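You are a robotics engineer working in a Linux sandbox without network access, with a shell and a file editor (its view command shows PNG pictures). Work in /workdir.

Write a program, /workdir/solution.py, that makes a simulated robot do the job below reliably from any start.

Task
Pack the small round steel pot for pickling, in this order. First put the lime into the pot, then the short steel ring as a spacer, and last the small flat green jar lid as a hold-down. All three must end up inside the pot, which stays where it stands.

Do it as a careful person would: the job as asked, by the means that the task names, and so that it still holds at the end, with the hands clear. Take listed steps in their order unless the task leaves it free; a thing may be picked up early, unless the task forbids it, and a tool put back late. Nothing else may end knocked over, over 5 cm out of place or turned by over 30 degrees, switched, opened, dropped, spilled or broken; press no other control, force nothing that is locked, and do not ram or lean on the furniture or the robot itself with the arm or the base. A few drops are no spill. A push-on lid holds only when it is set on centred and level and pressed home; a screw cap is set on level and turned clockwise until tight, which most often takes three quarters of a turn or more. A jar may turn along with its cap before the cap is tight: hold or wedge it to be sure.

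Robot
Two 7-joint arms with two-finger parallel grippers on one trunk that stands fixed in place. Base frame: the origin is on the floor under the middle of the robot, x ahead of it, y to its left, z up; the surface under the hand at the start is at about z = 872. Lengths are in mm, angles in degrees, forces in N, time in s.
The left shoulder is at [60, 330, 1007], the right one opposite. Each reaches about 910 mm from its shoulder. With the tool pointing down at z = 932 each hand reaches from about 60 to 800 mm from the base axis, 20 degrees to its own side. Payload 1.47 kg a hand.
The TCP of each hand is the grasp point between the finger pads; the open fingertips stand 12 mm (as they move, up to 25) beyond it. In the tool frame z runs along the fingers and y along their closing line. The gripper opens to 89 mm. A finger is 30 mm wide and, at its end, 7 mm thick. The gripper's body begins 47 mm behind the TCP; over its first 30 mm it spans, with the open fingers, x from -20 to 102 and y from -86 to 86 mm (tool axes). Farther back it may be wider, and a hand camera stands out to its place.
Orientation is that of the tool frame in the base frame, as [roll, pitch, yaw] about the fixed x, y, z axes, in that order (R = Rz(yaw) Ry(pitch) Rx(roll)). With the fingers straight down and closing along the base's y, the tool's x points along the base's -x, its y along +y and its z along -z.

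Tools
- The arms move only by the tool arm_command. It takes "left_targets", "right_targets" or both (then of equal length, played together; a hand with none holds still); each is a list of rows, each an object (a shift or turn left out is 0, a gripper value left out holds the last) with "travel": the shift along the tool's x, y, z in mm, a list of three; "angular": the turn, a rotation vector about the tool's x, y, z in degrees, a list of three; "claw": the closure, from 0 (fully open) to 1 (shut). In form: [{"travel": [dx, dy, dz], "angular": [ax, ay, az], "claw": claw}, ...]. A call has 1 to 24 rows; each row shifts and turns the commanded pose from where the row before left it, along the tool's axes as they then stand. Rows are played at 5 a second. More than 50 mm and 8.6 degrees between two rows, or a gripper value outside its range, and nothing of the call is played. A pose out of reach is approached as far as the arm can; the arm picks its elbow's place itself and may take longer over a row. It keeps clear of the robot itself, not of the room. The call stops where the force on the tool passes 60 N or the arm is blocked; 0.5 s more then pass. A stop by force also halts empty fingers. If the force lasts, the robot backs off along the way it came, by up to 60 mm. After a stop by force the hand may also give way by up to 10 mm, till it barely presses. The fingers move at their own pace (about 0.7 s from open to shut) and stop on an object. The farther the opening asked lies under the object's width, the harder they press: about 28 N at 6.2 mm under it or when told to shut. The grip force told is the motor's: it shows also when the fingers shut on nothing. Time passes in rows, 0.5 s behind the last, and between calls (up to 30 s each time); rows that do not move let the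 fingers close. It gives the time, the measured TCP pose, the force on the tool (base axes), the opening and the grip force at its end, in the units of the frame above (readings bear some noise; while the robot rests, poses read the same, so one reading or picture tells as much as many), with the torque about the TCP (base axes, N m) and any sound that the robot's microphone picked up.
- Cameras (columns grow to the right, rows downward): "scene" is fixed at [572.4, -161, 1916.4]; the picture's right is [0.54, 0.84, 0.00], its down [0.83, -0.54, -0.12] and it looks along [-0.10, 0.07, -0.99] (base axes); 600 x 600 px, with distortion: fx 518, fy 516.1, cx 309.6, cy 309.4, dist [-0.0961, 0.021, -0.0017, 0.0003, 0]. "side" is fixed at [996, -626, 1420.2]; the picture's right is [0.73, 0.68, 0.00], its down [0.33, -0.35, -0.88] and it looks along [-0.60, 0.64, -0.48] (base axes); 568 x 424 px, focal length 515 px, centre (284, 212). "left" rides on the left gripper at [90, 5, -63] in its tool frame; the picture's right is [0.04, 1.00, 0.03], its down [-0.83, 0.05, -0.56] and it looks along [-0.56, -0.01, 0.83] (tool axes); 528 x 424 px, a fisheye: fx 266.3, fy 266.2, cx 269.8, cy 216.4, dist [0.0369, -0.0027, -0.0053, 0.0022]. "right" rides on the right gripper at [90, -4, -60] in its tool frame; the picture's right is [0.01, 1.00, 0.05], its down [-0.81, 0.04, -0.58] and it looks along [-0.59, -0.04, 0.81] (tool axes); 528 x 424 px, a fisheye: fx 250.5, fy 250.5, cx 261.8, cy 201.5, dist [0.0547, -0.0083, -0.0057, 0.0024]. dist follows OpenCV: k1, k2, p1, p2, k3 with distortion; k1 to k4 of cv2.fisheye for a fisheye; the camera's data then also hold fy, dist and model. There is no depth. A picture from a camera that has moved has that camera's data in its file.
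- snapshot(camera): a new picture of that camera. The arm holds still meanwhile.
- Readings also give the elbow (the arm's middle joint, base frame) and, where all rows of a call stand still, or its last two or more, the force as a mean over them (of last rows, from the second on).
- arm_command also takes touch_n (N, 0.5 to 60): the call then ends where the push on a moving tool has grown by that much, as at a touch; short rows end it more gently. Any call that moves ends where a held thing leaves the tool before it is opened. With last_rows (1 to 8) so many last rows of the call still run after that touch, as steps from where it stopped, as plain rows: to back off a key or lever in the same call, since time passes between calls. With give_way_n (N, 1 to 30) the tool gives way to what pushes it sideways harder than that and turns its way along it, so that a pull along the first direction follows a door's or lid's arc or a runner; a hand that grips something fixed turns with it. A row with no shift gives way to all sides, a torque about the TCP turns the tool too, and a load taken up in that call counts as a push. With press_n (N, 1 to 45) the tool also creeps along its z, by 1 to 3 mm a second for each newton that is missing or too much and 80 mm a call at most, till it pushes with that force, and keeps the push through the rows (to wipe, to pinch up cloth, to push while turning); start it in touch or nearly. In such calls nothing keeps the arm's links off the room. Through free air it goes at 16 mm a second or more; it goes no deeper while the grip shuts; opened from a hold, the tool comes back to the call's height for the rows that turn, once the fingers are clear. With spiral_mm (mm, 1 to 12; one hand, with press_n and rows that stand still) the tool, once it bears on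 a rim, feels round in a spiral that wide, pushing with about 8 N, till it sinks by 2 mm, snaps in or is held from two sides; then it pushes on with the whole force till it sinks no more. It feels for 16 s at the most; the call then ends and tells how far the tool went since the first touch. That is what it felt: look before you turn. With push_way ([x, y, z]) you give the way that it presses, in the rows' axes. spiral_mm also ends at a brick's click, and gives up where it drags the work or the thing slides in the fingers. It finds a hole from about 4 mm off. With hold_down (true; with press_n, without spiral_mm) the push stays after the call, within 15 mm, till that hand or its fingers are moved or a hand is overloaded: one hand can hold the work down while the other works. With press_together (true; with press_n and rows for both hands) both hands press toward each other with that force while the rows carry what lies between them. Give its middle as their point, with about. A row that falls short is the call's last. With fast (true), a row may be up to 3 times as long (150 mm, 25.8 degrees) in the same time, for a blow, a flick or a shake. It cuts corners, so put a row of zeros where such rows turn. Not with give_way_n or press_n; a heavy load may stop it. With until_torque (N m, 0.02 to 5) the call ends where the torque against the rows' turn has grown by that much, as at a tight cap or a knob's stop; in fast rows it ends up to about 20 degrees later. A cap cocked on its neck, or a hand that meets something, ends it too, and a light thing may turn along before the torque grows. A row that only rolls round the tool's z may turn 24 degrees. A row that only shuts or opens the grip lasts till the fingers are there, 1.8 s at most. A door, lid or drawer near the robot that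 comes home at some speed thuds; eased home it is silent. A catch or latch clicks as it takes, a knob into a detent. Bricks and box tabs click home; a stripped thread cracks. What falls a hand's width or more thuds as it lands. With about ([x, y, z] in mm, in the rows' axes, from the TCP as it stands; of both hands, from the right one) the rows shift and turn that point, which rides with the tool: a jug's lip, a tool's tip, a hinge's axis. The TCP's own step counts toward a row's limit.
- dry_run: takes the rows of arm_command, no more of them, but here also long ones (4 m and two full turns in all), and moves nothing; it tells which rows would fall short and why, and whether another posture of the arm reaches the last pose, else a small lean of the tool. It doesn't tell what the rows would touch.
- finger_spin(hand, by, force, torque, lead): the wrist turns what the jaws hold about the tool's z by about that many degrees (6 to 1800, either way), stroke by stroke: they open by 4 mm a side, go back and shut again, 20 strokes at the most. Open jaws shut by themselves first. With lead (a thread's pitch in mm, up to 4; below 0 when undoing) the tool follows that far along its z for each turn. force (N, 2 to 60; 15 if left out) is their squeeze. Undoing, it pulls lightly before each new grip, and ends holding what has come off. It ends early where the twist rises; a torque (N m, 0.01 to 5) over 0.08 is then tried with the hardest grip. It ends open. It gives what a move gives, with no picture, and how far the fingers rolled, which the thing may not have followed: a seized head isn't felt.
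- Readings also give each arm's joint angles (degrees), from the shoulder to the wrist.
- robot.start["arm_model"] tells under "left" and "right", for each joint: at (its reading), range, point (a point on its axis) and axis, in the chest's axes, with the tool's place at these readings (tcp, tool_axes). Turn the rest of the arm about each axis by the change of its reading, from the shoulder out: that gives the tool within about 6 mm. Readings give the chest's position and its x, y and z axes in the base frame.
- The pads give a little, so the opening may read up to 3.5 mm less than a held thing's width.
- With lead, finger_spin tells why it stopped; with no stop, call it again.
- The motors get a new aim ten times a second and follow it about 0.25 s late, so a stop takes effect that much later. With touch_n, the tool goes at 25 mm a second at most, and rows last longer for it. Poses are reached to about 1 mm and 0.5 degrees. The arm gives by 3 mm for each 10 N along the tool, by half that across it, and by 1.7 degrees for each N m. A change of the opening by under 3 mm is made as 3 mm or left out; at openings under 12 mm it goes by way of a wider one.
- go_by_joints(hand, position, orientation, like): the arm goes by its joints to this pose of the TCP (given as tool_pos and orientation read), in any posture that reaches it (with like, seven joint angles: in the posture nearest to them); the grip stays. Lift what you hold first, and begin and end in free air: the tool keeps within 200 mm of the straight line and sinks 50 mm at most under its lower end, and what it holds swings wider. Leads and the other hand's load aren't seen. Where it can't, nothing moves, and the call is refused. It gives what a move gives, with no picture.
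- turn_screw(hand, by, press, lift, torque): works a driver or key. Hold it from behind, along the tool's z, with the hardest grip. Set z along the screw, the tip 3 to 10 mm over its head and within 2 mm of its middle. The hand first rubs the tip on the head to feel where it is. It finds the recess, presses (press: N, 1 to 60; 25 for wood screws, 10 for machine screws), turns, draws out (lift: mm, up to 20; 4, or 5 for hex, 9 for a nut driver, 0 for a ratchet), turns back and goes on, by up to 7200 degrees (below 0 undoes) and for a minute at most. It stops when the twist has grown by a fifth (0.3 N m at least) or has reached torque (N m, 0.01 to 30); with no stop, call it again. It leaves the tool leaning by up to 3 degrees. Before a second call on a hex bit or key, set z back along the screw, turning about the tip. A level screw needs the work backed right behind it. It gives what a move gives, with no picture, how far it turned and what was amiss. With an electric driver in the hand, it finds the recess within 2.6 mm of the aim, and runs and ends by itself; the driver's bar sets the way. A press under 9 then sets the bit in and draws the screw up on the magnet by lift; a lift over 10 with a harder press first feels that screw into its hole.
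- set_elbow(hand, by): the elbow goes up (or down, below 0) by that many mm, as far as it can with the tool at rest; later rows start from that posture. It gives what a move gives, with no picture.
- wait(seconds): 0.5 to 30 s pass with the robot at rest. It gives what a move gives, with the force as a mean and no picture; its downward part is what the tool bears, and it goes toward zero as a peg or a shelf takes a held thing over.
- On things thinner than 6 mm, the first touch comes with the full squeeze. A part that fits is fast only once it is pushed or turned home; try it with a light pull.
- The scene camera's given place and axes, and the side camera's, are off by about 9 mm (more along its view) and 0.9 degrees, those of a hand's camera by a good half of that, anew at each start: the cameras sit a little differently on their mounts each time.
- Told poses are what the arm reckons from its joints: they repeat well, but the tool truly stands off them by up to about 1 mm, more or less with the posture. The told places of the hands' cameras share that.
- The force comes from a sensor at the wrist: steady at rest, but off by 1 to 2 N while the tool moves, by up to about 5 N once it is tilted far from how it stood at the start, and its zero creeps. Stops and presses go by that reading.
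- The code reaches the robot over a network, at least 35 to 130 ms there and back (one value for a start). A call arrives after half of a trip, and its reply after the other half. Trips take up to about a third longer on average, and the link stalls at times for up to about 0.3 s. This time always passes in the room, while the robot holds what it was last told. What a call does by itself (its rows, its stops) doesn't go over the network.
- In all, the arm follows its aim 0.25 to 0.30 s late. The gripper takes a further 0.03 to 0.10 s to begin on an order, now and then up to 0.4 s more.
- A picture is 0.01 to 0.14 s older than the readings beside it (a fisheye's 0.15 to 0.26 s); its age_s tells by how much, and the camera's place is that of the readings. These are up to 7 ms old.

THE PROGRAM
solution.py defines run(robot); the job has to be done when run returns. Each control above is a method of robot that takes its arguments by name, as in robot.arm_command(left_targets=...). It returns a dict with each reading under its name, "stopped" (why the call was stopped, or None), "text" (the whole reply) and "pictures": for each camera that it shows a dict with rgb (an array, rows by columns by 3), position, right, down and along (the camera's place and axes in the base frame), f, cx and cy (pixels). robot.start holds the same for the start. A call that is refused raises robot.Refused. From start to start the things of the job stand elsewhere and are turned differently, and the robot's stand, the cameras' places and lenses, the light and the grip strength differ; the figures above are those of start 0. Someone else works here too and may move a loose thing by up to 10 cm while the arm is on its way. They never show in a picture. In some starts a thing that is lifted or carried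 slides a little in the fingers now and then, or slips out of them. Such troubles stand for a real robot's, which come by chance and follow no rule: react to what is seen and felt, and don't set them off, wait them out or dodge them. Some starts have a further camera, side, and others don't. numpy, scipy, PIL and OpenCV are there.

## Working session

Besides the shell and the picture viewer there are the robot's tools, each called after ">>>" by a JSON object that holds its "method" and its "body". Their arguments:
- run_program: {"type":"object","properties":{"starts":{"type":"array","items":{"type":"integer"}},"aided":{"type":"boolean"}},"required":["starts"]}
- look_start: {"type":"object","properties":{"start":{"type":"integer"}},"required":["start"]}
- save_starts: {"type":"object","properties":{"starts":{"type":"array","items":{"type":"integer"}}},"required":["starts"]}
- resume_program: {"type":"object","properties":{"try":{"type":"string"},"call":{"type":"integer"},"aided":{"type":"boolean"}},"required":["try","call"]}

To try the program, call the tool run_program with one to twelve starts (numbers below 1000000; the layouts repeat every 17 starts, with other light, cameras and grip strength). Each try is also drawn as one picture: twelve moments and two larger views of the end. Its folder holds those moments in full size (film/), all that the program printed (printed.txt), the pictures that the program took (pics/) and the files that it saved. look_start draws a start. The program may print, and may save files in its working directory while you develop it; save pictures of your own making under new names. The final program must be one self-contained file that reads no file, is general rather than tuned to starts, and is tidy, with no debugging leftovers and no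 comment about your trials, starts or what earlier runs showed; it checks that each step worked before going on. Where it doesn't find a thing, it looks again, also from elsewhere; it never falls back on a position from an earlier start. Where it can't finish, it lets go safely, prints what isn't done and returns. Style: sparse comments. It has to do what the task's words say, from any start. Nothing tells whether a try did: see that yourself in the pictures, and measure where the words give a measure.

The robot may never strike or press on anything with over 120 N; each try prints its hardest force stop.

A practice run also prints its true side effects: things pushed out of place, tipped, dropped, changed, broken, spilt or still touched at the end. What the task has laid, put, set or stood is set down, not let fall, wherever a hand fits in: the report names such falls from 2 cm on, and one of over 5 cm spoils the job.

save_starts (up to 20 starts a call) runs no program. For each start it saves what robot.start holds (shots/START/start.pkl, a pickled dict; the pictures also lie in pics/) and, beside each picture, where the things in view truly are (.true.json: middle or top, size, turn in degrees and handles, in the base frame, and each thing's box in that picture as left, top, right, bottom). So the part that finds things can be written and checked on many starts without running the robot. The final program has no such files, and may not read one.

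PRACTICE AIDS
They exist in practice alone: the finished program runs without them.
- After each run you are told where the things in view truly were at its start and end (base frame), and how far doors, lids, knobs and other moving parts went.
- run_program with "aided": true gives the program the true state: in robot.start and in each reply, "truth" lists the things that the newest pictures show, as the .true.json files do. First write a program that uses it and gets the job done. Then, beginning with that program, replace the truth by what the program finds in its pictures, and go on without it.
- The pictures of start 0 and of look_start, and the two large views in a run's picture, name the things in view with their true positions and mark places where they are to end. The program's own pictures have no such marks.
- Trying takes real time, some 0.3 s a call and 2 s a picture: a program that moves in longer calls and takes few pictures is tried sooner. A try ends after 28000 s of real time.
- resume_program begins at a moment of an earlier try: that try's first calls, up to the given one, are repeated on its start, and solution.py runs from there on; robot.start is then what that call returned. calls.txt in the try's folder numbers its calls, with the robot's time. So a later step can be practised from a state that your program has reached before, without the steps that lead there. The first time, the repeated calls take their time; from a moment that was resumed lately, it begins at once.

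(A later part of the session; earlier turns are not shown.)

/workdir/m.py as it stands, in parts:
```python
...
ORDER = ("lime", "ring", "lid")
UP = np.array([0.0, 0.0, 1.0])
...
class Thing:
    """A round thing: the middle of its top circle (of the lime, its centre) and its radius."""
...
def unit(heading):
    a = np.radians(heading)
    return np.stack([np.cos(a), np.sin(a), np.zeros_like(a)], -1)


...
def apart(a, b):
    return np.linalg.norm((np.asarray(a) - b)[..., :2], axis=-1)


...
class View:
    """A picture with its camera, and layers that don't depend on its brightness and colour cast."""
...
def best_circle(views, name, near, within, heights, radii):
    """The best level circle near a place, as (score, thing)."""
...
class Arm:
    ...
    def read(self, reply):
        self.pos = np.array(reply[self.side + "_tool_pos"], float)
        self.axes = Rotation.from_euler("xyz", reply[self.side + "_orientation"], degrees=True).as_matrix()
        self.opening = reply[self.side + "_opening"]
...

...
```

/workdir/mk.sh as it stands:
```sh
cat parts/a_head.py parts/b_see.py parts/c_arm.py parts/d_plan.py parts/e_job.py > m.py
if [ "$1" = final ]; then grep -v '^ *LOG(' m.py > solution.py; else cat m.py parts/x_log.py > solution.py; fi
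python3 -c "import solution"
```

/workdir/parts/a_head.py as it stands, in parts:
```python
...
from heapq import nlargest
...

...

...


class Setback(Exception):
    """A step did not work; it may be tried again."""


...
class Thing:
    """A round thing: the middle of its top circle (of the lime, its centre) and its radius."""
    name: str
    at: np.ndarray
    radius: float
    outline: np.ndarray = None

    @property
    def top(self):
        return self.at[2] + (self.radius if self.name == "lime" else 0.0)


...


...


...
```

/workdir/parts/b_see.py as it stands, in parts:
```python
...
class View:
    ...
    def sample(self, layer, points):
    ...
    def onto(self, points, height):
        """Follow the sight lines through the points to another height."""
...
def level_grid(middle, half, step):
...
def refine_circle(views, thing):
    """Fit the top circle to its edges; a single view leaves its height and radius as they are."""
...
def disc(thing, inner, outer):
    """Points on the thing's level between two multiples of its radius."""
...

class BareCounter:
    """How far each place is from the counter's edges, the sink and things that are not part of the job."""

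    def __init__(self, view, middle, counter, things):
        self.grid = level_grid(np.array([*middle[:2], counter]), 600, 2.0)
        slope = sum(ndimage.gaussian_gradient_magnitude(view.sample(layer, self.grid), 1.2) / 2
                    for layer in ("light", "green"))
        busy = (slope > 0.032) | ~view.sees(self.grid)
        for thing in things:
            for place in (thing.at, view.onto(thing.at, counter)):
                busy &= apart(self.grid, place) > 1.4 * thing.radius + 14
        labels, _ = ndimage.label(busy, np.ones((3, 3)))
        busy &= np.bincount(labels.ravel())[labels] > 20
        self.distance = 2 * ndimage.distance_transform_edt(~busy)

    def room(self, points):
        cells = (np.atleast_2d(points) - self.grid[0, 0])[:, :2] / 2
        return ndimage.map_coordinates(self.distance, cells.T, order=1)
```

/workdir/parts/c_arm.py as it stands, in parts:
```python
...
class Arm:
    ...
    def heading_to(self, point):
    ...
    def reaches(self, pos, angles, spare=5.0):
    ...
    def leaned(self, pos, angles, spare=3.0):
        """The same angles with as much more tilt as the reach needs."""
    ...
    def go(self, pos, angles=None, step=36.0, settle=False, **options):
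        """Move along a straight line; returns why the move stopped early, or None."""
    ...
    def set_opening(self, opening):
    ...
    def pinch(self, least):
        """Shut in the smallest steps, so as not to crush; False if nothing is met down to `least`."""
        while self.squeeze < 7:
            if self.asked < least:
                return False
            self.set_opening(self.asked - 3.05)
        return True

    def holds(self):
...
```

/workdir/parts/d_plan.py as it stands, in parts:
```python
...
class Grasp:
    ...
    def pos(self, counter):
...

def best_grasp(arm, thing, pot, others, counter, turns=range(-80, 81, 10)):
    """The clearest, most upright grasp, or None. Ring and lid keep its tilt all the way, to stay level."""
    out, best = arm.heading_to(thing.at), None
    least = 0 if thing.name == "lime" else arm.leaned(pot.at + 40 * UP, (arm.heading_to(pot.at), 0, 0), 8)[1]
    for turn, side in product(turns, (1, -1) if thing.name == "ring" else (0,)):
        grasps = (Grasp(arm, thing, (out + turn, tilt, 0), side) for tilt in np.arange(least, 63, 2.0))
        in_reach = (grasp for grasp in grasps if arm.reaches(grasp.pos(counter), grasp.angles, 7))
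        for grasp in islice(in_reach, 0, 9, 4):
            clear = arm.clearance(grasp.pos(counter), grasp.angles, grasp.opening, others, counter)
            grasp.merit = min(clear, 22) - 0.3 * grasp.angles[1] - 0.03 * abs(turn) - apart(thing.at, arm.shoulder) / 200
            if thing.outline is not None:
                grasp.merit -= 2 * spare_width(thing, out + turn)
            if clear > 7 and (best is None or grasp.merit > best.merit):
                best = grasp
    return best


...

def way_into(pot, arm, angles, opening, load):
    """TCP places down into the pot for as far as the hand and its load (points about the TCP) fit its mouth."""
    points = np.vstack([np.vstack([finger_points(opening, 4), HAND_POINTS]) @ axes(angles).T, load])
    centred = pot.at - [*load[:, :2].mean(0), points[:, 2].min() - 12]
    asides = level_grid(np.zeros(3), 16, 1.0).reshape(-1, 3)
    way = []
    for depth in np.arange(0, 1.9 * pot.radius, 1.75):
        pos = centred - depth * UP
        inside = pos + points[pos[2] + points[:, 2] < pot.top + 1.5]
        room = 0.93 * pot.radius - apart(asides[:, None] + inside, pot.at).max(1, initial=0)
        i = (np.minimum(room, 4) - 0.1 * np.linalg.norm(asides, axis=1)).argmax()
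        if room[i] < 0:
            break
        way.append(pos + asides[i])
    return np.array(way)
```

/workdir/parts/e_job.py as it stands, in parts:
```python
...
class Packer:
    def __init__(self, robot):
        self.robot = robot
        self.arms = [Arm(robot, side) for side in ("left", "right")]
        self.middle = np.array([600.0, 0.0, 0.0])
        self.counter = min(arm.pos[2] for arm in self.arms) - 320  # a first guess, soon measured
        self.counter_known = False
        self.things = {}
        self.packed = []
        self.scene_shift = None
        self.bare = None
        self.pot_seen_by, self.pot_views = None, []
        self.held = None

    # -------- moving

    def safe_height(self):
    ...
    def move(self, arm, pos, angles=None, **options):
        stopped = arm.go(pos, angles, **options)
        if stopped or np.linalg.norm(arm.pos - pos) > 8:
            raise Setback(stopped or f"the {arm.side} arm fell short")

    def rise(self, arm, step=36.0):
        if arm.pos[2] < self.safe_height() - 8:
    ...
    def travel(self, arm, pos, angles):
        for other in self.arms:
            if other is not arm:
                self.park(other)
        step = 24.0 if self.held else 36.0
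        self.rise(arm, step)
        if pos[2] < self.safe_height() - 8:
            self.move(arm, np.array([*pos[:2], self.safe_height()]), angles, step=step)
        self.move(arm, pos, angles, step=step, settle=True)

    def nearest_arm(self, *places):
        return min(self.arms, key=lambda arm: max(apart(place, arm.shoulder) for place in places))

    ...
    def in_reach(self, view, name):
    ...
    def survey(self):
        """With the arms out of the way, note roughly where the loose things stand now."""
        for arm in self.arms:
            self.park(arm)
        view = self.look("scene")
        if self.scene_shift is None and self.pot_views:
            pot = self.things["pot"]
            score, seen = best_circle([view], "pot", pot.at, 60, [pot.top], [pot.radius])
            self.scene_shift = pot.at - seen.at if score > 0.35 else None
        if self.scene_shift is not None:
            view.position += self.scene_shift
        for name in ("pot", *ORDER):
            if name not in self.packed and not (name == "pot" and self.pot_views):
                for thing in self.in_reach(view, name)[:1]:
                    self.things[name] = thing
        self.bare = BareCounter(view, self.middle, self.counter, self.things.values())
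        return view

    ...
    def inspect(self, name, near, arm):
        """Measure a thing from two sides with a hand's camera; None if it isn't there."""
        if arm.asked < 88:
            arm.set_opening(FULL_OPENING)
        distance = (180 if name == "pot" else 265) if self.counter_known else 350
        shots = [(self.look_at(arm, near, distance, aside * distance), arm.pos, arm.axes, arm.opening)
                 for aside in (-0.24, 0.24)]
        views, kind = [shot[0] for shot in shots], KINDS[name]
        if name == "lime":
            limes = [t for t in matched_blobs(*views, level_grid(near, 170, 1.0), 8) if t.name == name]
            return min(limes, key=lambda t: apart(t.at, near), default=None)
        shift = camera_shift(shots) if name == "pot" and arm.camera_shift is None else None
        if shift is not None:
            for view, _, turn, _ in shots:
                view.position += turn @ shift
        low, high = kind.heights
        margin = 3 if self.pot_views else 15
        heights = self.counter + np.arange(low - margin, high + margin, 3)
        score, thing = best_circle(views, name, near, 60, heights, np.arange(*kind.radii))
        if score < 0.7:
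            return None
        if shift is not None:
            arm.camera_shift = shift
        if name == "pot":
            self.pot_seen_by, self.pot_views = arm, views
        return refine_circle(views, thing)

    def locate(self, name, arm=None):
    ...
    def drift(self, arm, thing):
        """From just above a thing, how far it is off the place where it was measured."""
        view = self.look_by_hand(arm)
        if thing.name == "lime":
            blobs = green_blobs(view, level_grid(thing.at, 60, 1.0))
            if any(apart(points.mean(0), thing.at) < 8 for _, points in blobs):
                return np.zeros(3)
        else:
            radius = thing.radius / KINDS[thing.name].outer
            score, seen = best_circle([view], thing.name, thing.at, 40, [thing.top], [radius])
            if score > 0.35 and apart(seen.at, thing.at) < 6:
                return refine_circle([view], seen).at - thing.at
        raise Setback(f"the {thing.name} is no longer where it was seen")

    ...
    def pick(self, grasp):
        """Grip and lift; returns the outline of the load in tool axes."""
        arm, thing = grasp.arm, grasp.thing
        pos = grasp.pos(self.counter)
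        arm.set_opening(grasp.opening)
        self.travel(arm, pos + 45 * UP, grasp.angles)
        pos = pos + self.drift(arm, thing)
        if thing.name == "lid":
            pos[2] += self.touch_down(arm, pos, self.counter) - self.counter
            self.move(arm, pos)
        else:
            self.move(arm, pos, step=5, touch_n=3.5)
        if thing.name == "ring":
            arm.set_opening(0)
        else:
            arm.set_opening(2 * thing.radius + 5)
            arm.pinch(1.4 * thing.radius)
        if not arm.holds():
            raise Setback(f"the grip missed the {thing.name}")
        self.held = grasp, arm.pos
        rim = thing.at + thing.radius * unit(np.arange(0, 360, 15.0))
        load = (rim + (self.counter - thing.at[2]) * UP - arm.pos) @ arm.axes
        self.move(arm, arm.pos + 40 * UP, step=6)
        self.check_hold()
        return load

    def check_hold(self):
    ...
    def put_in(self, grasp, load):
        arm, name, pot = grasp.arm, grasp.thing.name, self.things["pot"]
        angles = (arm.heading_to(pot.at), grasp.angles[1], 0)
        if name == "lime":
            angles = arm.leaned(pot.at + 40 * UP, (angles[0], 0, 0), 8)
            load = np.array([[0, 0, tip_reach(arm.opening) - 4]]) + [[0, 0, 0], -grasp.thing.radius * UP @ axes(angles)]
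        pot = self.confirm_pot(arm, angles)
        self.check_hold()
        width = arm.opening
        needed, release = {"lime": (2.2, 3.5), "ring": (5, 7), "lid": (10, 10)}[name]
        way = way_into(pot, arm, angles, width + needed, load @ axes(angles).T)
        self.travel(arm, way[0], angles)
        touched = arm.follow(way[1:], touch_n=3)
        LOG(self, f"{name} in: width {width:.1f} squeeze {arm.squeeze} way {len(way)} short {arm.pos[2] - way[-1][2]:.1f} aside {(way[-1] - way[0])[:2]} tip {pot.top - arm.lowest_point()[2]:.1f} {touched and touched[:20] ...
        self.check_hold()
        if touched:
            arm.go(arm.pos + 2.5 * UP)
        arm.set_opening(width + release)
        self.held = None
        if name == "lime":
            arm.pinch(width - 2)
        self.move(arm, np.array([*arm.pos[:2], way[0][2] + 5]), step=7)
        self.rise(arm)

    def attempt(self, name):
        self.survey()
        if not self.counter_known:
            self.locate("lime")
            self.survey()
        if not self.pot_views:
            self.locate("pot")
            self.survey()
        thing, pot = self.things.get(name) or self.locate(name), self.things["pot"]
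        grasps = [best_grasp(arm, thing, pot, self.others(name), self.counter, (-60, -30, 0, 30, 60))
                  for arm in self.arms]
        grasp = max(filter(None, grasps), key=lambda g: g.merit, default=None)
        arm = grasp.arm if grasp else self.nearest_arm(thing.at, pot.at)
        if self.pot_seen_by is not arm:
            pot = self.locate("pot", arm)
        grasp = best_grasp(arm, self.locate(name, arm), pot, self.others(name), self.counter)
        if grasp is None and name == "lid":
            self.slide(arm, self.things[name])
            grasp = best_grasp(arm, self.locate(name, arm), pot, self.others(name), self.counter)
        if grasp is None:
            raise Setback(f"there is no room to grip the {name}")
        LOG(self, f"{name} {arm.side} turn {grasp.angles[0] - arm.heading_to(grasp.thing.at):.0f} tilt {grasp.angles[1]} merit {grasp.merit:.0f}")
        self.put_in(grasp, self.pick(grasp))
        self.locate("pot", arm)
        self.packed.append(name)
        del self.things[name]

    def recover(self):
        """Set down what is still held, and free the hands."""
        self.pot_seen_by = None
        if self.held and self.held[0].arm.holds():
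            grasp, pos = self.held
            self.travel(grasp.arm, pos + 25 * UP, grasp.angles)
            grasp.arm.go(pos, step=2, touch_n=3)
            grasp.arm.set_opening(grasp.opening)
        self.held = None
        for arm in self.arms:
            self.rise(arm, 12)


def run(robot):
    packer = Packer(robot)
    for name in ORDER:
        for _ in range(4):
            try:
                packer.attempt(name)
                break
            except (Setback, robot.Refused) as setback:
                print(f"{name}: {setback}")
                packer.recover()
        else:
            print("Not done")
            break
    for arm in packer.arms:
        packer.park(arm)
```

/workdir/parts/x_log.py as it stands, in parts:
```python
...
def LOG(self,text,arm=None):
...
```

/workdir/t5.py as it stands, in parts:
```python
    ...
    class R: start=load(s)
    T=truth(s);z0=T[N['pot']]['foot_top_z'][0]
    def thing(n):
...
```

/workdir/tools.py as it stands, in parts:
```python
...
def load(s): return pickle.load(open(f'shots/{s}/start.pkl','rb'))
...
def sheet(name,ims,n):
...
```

View /workdir/runs/014_start9/film.png

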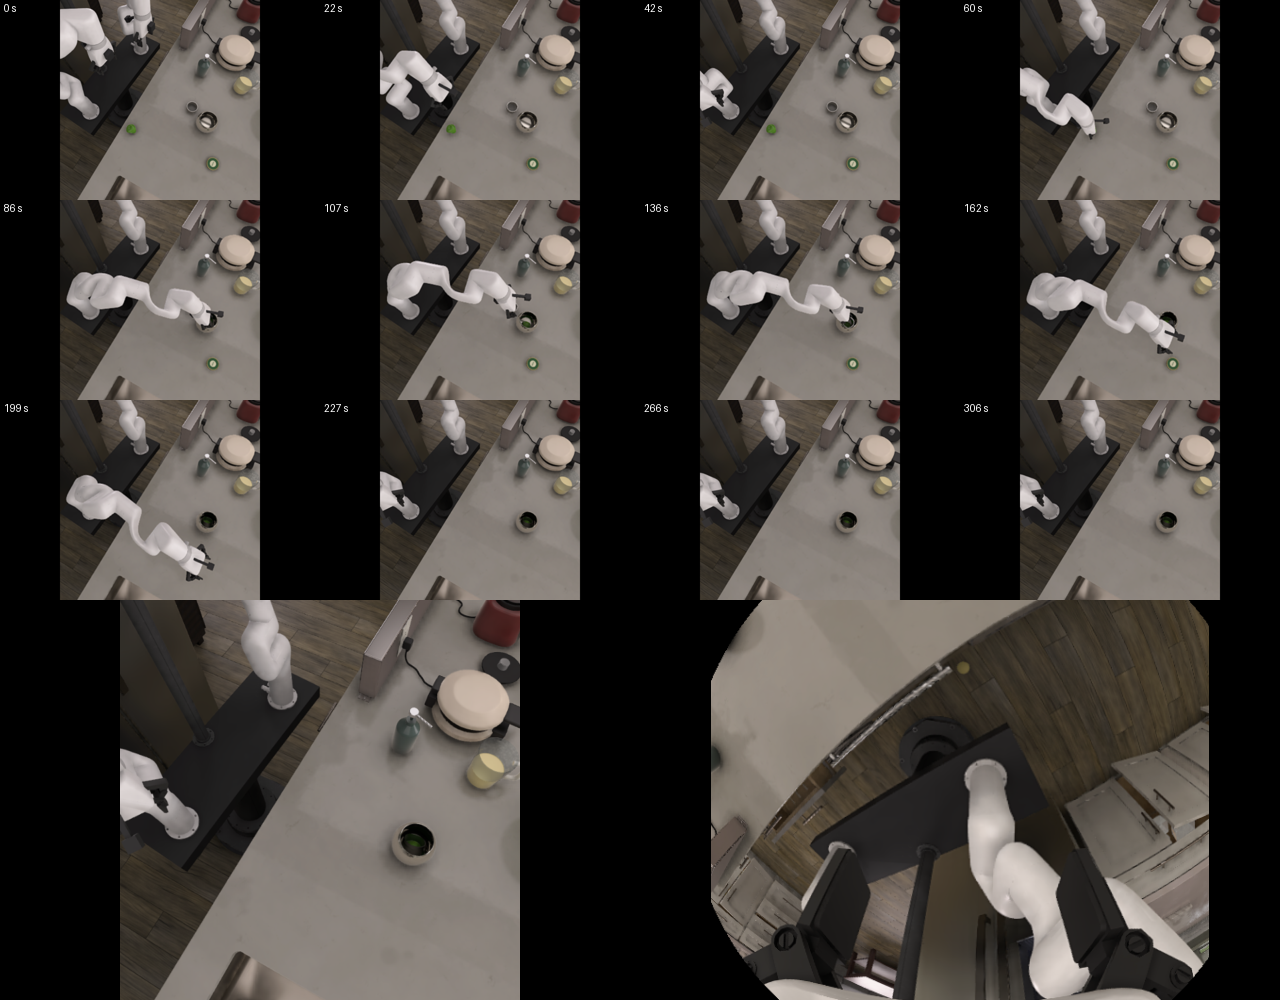

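```bash
cd /workdir && sed -n 82,100p runs/014_start9/calls.txt | cut -c1-220; python3 - <<'E'
from tools import *
ims=[]
for r,idx in ((0,(17,19,12,13)),(3,(17,19,12,13)),(7,(17,18,19,20,21,25,26,27,28,29,12,13)),(9,(17,18,19,20))):
    S=pickle.load(open(f'runs/014_start{r}/shots.pkl','rb'))
    for i in idx:
        im=S[i]['pic']['rgb'][60:380,104:424].copy();im=cv2.resize(im,(266,266),interpolation=cv2.INTER_AREA);cv2.putText(im,f"{r}:{i} {S[i]['tag']}",(5,15),0,.5,(255,255,0),1);ims.append(im)
sheet('v/a.png',ims,6)
E
```

```text
82 152.8 s snapshot
83 158.2 s arm_command
84 158.3 s snapshot
85 160.5 s arm_command
86 160.6 s snapshot
87 161.9 s arm_command
88 164.3 s arm_command
89 167.1 s arm_command
90 167.2 s snapshot
91 169.5 s arm_command
92 172.2 s arm_command
93 173.0 s arm_command
94 174.0 s arm_command
95 175.4 s arm_command
96 176.2 s arm_command
97 177.2 s arm_command
98 180.5 s arm_command
99 185.5 s arm_command
100 185.6 s snapshot
```

View /workdir/v/a.png

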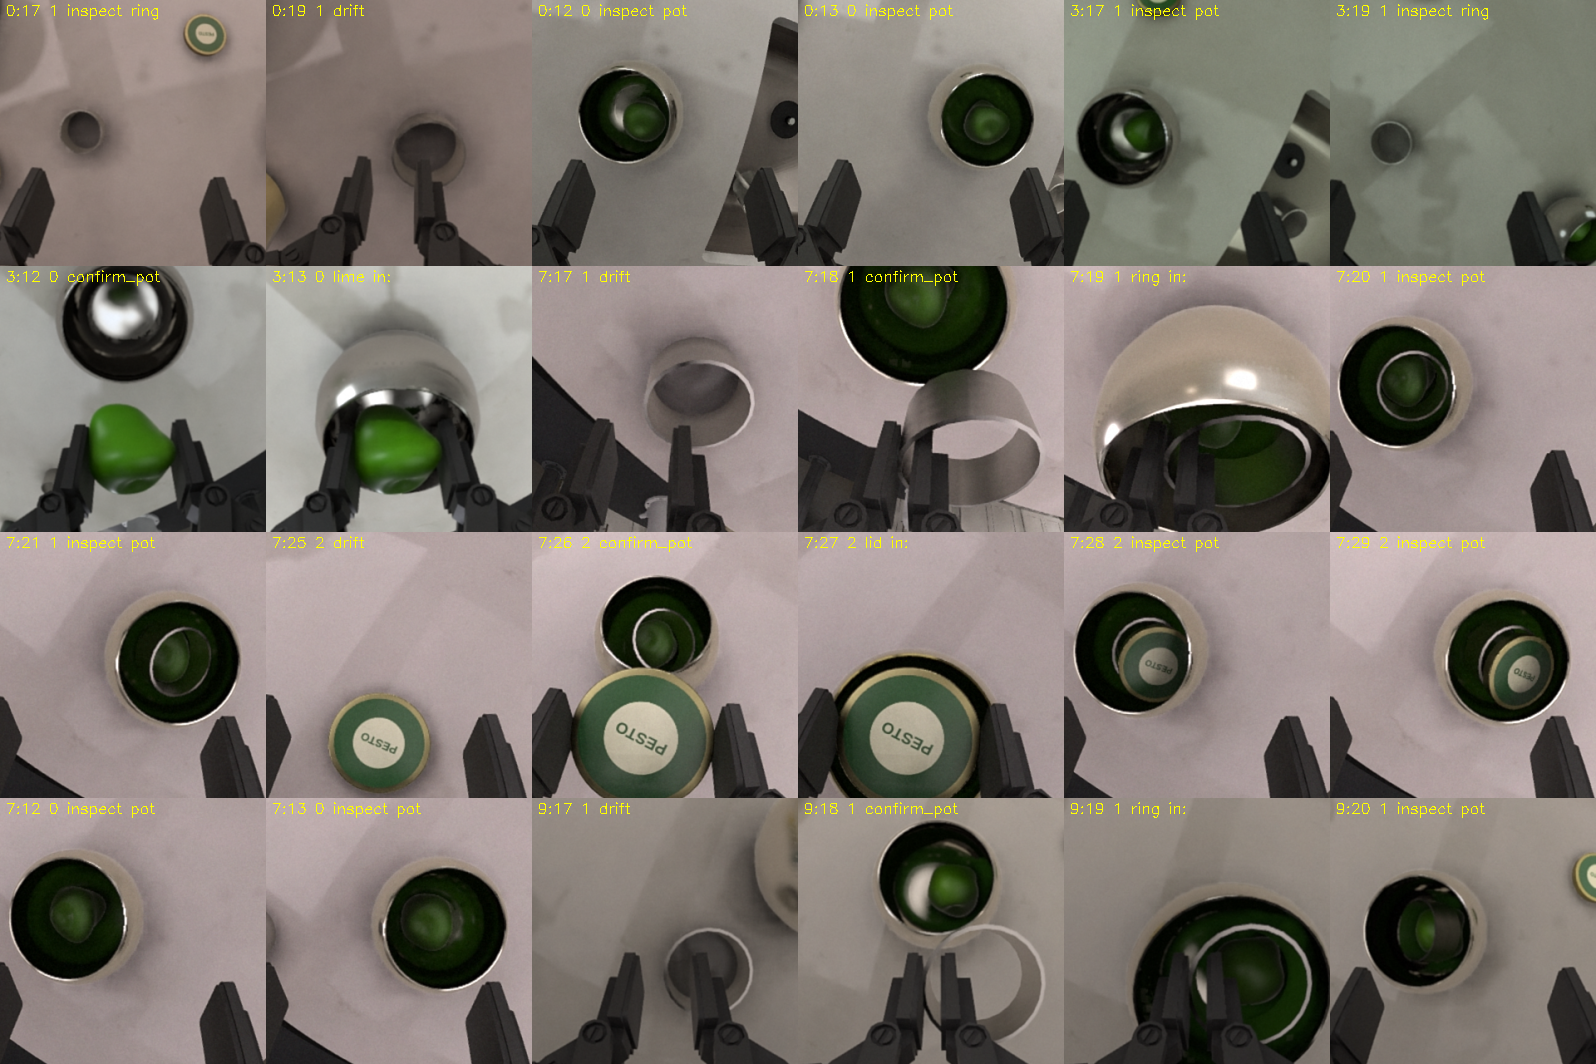

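```bash
cd /workdir && cat > dev.py <<'E'
from tools import *
from m import *
np.set_printoptions(precision=1,suppress=True,linewidth=200)
def shots(r): return pickle.load(open(f'runs/{r}/shots.pkl','rb'))
def V(s):
    v=View(s['pic'])
    if s['arm'] and s['shift'] is not None: v.position+=s['arm'][1]@s['shift']
    return v
def TH(s,n): return Thing(n,*s['things'][n])
def rel(s):
    T=s['truth'];p=T['pot'];o=np.array([*p['centre'][:2],p['foot_top_z'][0]])
    return ' '.join(f"{n} {(np.array(T[n]['centre'])-o).astype(int)} t{T[n]['tilt']:.0f}" for n in ORDER if T[n])
def tile(s,label,size=266,box=(60,380,104,424)):
    im=s['pic']['rgb']
    if s['arm']: im=im[box[0]:box[1],box[2]:box[3]]
    im=cv2.resize(im,(size,size),interpolation=cv2.INTER_AREA);cv2.putText(im,label,(5,15),0,.5,(255,255,0),1);return im
E
python3 - <<'E'
from dev import *
S=shots('014_start9')
for i in (13,18,19,21,25,26,27): print(i,S[i]['tag'],rel(S[i]))
S=shots('014_start7')
for i in (13,19,21,27,29): print(i,S[i]['tag'],rel(S[i]))
for r in (0,3,7,9):
    for s in [s for s in shots(f'014_start{r}') if s['tag']=='1 drift'][:1]:
        t=TH(s,'ring');v=V(s);rad=[t.radius/1.045]
        a=best_circle([v],'ring',t.at,40,[t.top],rad);b=best_circle([v],'ring',t.at,3,[t.top],rad)
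        print(r,round(a[0],2),a[1].at-t.at,round(b[0],2),b[1].at-t.at,[round(float(best_circle([v],'ring',t.at+d*unit(h),3,[t.top],rad)[0]),2) for d in (15,40) for h in range(0,360,60)])
E
```

```text
13 0 inspect pot lime [  7 -14  27] t71 ring [-114   48   16] t0 lid [ 137 -177    6] t0
18 1 confirm_pot lime [  7 -14  27] t71 ring [-60 -49 137] t1 lid [ 137 -177    6] t0
19 1 ring in: lime [  7 -14  27] t71 ring [ 5 -8 67] t2 lid [ 137 -177    6] t0
21 1 inspect pot lime [  4 -10  27] t70 ring [ 0  1 41] t38 lid [ 137 -178    6] t0
25 2 drift lime [  4 -10  27] t70 ring [ 0  1 41] t38 lid [ 137 -178    6] t0
26 2 survey lime [  4 -10  27] t70 ring [ 0  1 41] t38 lid [-515 -348  358] t53
27 2 inspect pot lime [  4 -10  27] t70 ring [ 0  1 41] t38 lid [-515 -348  358] t53
13 0 inspect pot lime [-1  8 27] t18 ring [-127  186   16] t0 lid [316 -81   6] t0
19 1 ring in: lime [-1  7 27] t16 ring [ 5 -7 67] t0 lid [316 -81   6] t0
21 1 inspect pot lime [ 1  7 27] t11 ring [ 1 -2 45] t25 lid [316 -81   6] t0
27 2 lid in:  lime [ 1  7 27] t11 ring [ 1 -2 45] t25 lid [  0   1 101] t2
29 2 inspect pot lime [ 1  7 27] t11 ring [ 1 -2 45] t24 lid [ -3 -20  61] t24
0 0.83 [14. -3.  0.] 0.66 [2. 2. 0.] [0.82, 0.35, 0.19, 0.24, 0.25, 0.31, 0.37, 0.21, 0.12, 0.25, 0.02, 0.19]
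3 0.88 [ 8. 16.  0.] 0.8 [0. 1. 0.] [0.13, 0.88, 0.22, 0.43, 0.39, 0.27, 0.13, 0.29, 0.02, 0.09, 0.29, 0.02]
7 0.83 [0. 1. 0.] 0.83 [0. 1. 0.] [0.2, 0.58, 0.3, 0.25, 0.31, 0.21, 0.12, 0.23, 0.13, 0.07, 0.18, -0.07]
9 0.75 [-3.  0.  0.] 0.75 [-3.  0.  0.] [0.12, 0.6, 0.22, 0.45, 0.23, 0.15, 0.18, 0.09, 0.34, 0.06, 0.29, -0.04]
```

```bash
cd /workdir && python3 - <<'E'
p='parts/b_see.py';s=open(p).read()
s=s.replace('''class BareCounter:''','''def greenest_spot(views, pot):
    """How green the pot's inside is at best, and where: a lime is brighter than its mirror images."""
    grid = level_grid(pot.at - 1.2 * pot.radius * UP, pot.radius, 1.0)
    green = 0.0
    for view in views:
        through_mouth = apart(view.onto(grid, pot.top), pot.at) < 0.95 * pot.radius
        shine = view.sample("grey", grid) / np.percentile(view.grey, 65)
        green = green + through_mouth * shine * np.clip(view.sample("green", grid) - 0.15, 0, 0.3) / len(views)
    green = ndimage.gaussian_filter(green, 8)
    return green.max(), grid.reshape(-1, 3)[green.argmax()]


class BareCounter:''')
open(p,'w').write(s)
E
sh mk.sh; python3 - <<'E'
from dev import *
for r in (0,3,7,9):
    S=shots(f'014_start{r}');P=[s for s in S if 'inspect pot' in s['tag']][:10]
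    for a,b in zip(P[::2],P[1::2]):
        t=b['truth']['pot'];pot=Thing('pot',np.array([*t['centre'][:2],t['foot_top_z'][1]]),t['size'][1]*.391)
        g,at=greenest_spot([V(a),V(b)],pot);print(r,a['tag'],a['cam'],round(g,3),(at-pot.at)[:2],rel(b)[:50])
E
```

```text
0 0 inspect pot right 0.0 [-39. -39.] lime [-249  -54   20] t18 ring [ 84 314  15] t0 li
0 0 inspect pot right 0.065 [ -6. -10.] lime [ -8 -13  24] t11 ring [ 84 314  15] t0 lid [
0 1 inspect pot left 0.051 [-6. -5.] lime [ -8 -13  24] t11 ring [ 84 314  15] t0 lid [
0 1 inspect pot left 0.053 [-5. -6.] lime [ -8 -13  24] t11 ring [ 84 314  15] t0 lid [
0 1 inspect pot left 0.052 [-5. -6.] lime [ -8 -13  24] t11 ring [ 84 314  15] t0 lid [
3 0 inspect pot right 0.0 [-39. -39.] lime [-28 129  19] t18 ring [-130  264   14] t0 li
3 0 inspect pot left 0.0 [-39. -39.] lime [-28 129  19] t18 ring [-130  264   14] t0 li
3 0 inspect pot left 0.07 [ 4. -7.] lime [ 10 -10  27] t42 ring [-130  264   14] t0 li
3 1 inspect pot right 0.069 [ 4. -6.] lime [ 10 -10  27] t42 ring [-130  264   14] t0 li
3 1 inspect pot right 0.069 [ 4. -6.] lime [ 10 -10  27] t42 ring [-130  264   14] t0 li
7 0 inspect pot right 0.0 [-44. -44.] lime [ -26 -235   22] t11 ring [-127  186   16] t0
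7 0 inspect pot right 0.061 [-4.  1.] lime [-1  8 27] t18 ring [-127  186   16] t0 lid [
7 1 inspect pot right 0.045 [-3. -5.] lime [ 1  7 27] t11 ring [ 1 -2 45] t25 lid [316 -
7 2 inspect pot right 0.028 [-30. -19.] lime [ 1  7 27] t11 ring [ 1 -2 45] t24 lid [ -3 -
9 0 inspect pot right 0.0 [-44. -44.] lime [-344 -249   23] t18 ring [-114   48   16] t0
9 0 inspect pot right 0.088 [ 3. -9.] lime [  7 -14  27] t71 ring [-114   48   16] t0 li
9 1 inspect pot right 0.058 [0. 2.] lime [  4 -10  27] t70 ring [ 0  1 41] t38 lid [ 1
9 2 inspect pot right 0.057 [0. 2.] lime [  4 -10  27] t70 ring [ 0  1 41] t38 lid [-5
9 2 inspect pot right 0.058 [0. 2.] lime [  4 -10  27] t70 ring [ 0  1 41] t38 lid [-5
```

```bash
cd /workdir && python3 - <<'E'
p='parts/b_see.py';s=open(p).read()
s=s.replace('''class BareCounter:''','''def mouth_pattern(views, pot):
    """What shows in the pot's mouth, for comparing one look with the next."""
    grid = level_grid(pot.at, pot.radius, 1.0)
    mouth = apart(grid, pot.at) < 0.85 * pot.radius
    return np.concatenate([ndimage.gaussian_filter(view.sample("light", grid), 1.2)[mouth]
                           - np.median(view.sample("light", disc(pot, 1.7, 2.2))) for view in views])


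class BareCounter:''')
open(p,'w').write(s)

p='parts/c_arm.py';s=open(p).read()
s=s.replace("while self.squeeze < 7:","while self.squeeze < 5.5:")
open(p,'w').write(s)

p='parts/d_plan.py';s=open(p).read()
s=s.replace('''def best_grasp(arm, thing, pot, others, counter, turns=range(-80, 81, 10)):''','''def toward_lime(pot, heading, side):
    """The ring goes in off centre, away from the finger outside it: how far the lime lies that way."""
    return -side * pot.lime_offset @ unit(heading + 90)


def best_grasp(arm, thing, pot, others, counter, turns=range(-80, 81, 10)):''')
s=s.replace('''            if thing.outline is not None:
''','''            grasp.merit += 0.3 * toward_lime(pot, arm.heading_to(pot.at), side)
            if thing.outline is not None:
''')
s=s.replace('''def way_into(pot, arm, angles, opening, load):''','''def angles_over(pot, grasp):
    """How the hand stands as it lowers its load into the pot."""
    arm, over = grasp.arm, pot.at + 40 * UP
    out = arm.heading_to(pot.at)
    if grasp.thing.name == "lime":
        return arm.leaned(over, (out, 0, 0), 8)
    turns = [turn for turn in range(-80, 81, 10) if turn == 0 or arm.reaches(over, (out + turn, grasp.angles[1], 0), 12)]
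    return out + max(turns, key=lambda t: toward_lime(pot, out + t, grasp.side) - 0.02 * abs(t)), grasp.angles[1], 0


def way_into(pot, angles, opening, load):''')
open(p,'w').write(s)

p='parts/a_head.py';s=open(p).read()
s=s.replace("    outline: np.ndarray = None\n","    outline: np.ndarray = None\n    lime_offset: tuple = (0.0, 0.0, 0.0)\n")
open(p,'w').write(s)
s=open('parts/d_plan.py').read().replace("-side * pot.lime_offset @ unit(heading + 90)","-side * (unit(heading + 90) @ pot.lime_offset)");open('parts/d_plan.py','w').write(s)

p='parts/e_job.py';s=open(p).read()
s=s.replace('''        stopped = arm.go(pos, angles, **options)
        if stopped or''','''        stopped = arm.go(pos, angles, **options)
        if stopped and self.held and "left the tool" in stopped:
            self.check_hold()
            stopped = arm.go(pos, angles, **options)
        if stopped or''')
s=s.replace('''            self.move(arm, np.array([*pos[:2], self.safe_height()]), angles, step=step)
        self.move(arm, pos, angles, step=step, settle=True)
''','''            self.move(arm, np.array([*pos[:2], self.safe_height()]), angles, step=step)
            self.move(arm, pos, angles, step=5, settle=True, touch_n=5)
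        else:
            self.move(arm, pos, angles, step=step, settle=True)
''')
s=s.replace('''        if self.scene_shift is not None:
            view.position += self.scene_shift
''','''        if self.scene_shift is not None:
            view.position += self.scene_shift
            pot = self.things["pot"]
            if best_circle([view], "pot", pot.at, 8, [pot.top], [pot.radius])[0] < 0.5:
                self.things["pot"] = best_circle([view], "pot", pot.at, 130, [pot.top], [pot.radius])[1]
                self.pot_seen_by = None
''')
s=s.replace('''        if name == "pot":
            self.pot_seen_by, self.pot_views = arm, views
        return refine_circle(views, thing)
''','''        thing = refine_circle(views, thing)
        if name == "pot":
            self.pot_seen_by, self.pot_views = arm, views
            thing.lime_offset = greenest_spot(views, thing)[1] - thing.at
        return thing
''')
s=s.replace('''            score, seen = best_circle([view], thing.name, thing.at, 40, [thing.top], [radius])
            if score > 0.35 and apart(seen.at, thing.at) < 6:
                return refine_circle([view], seen).at - thing.at
''','''            score, seen = best_circle([view], thing.name, thing.at, 5, [thing.top], [radius])
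            LOG(self, f"drift {score:.2f} {seen.at - thing.at}")
            if score > 0.5:
                return np.zeros(3)
''')
s=s.replace('''            arm.pinch(1.4 * thing.radius)
        if not arm.holds():
            raise Setback(f"the grip missed''','''            if arm.pinch(1.4 * thing.radius) and thing.name == "lid":
                arm.set_opening(arm.asked - 3.05)
        LOG(self, f"grip {arm.opening} {arm.squeeze}", arm)
        if not arm.holds():
            arm.set_opening(grasp.opening)
            raise Setback(f"the grip missed''')
s=s.replace('''        angles = (arm.heading_to(pot.at), grasp.angles[1], 0)
        if name == "lime":
            angles = arm.leaned(pot.at + 40 * UP, (angles[0], 0, 0), 8)
''','''        angles = angles_over(pot, grasp)
        if name == "lime":
''')
s=s.replace("way_into(pot, arm, angles","way_into(pot, angles")
s=s.replace('''        self.put_in(grasp, self.pick(grasp))
        self.locate("pot", arm)
        self.packed.append(name)
        del self.things[name]
''','''        self.before = arm, mouth_pattern(self.pot_views, pot)
        self.put_in(grasp, self.pick(grasp))

    def went_in(self, name):
        """Whether the pot shows the thing, or something new, and the counter no longer does."""
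        if self.before is None:
            return False
        arm, pattern = self.before
        pot = self.locate("pot", arm)
        self.before = None
        if name == "lime":
            return greenest_spot(self.pot_views, pot)[0] > 0.015
        changed = np.mean(abs(mouth_pattern(self.pot_views, pot) - pattern) > 0.25)
        LOG(self, f"changed {changed:.2f}")
        return changed > 0.03 and not any(self.inspect(name, thing.at, self.nearest_arm(thing.at))
                                          for thing in self.in_reach(self.survey(), name)[:2])
''')
s=s.replace("        self.held = None\n\n    # -------- moving","        self.held = None\n        self.before = None\n\n    # -------- moving")
s=s[:s.index("def run(robot):")].rstrip('\n')+'''

    def pack(self, name):
        for _ in range(6):
            self.try_to(self.attempt, name)
            self.try_to(self.recover)
            if self.try_to(self.went_in, name):
                self.packed.append(name)
                del self.things[name]
                return True
        return False

    def try_to(self, step, *arguments):
        try:
            return step(*arguments)
        except (Setback, self.robot.Refused) as setback:
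            print("Setback:", setback)
            self.pot_seen_by = None


def run(robot):
    packer = Packer(robot)
    done = all(packer.pack(name) for name in ORDER)
    for arm in packer.arms:
        packer.try_to(packer.park, arm)
    if not done:
        print("Not in the pot:", ", ".join(name for name in ORDER if name not in packer.packed))
'''
s=s.replace('''        self.pot_seen_by = None
        if self.held and self.held[0].arm.holds():''','''        if self.held and self.held[0].arm.pinch(1.4 * self.held[0].thing.radius) and self.held[0].arm.holds():''')
open(p,'w').write(s)
E
sh mk.sh
cat > rep.py <<'E'
from dev import *
import sys,glob
ims=[]
for r in sorted(glob.glob(f'runs/{sys.argv[1]}_start*'),key=lambda r:int(r.split('start')[1])):
    S=shots(r[5:]);print(r[5:],len(S),rel(S[-1]) if S[-1]['truth']['pot'] else '');ref=None
    for i,s in enumerate(S):
        n=ORDER[min(int(s['tag'][0]),2)];t=s['truth'][n]
        if t and s['arm'] and ('grip' in s['tag'] or 'confirm' in s['tag'] or ' in:' in s['tag']):
            h=s['arm'][1].T@(np.array(t['centre'])-s['arm'][0])
            if 'grip' in s['tag']: ref=h
            elif np.linalg.norm(h-ref)>2.5 or (n!='lime' and t['tilt']>6): print('   ',i,s['tag'],n,'slid',h-ref,t['tilt'])
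    for k in '012':
        P=[s for s in S if s['tag']==k+' inspect pot']
        if P: ims.append(tile(P[-1],r.split('start')[1]+' '+k,176,(100,300,225,425)))
        else: ims.append(np.zeros((176,176,3),np.uint8))
sheet('v/a.png',ims,9)
E
```

```text
(no output)
```

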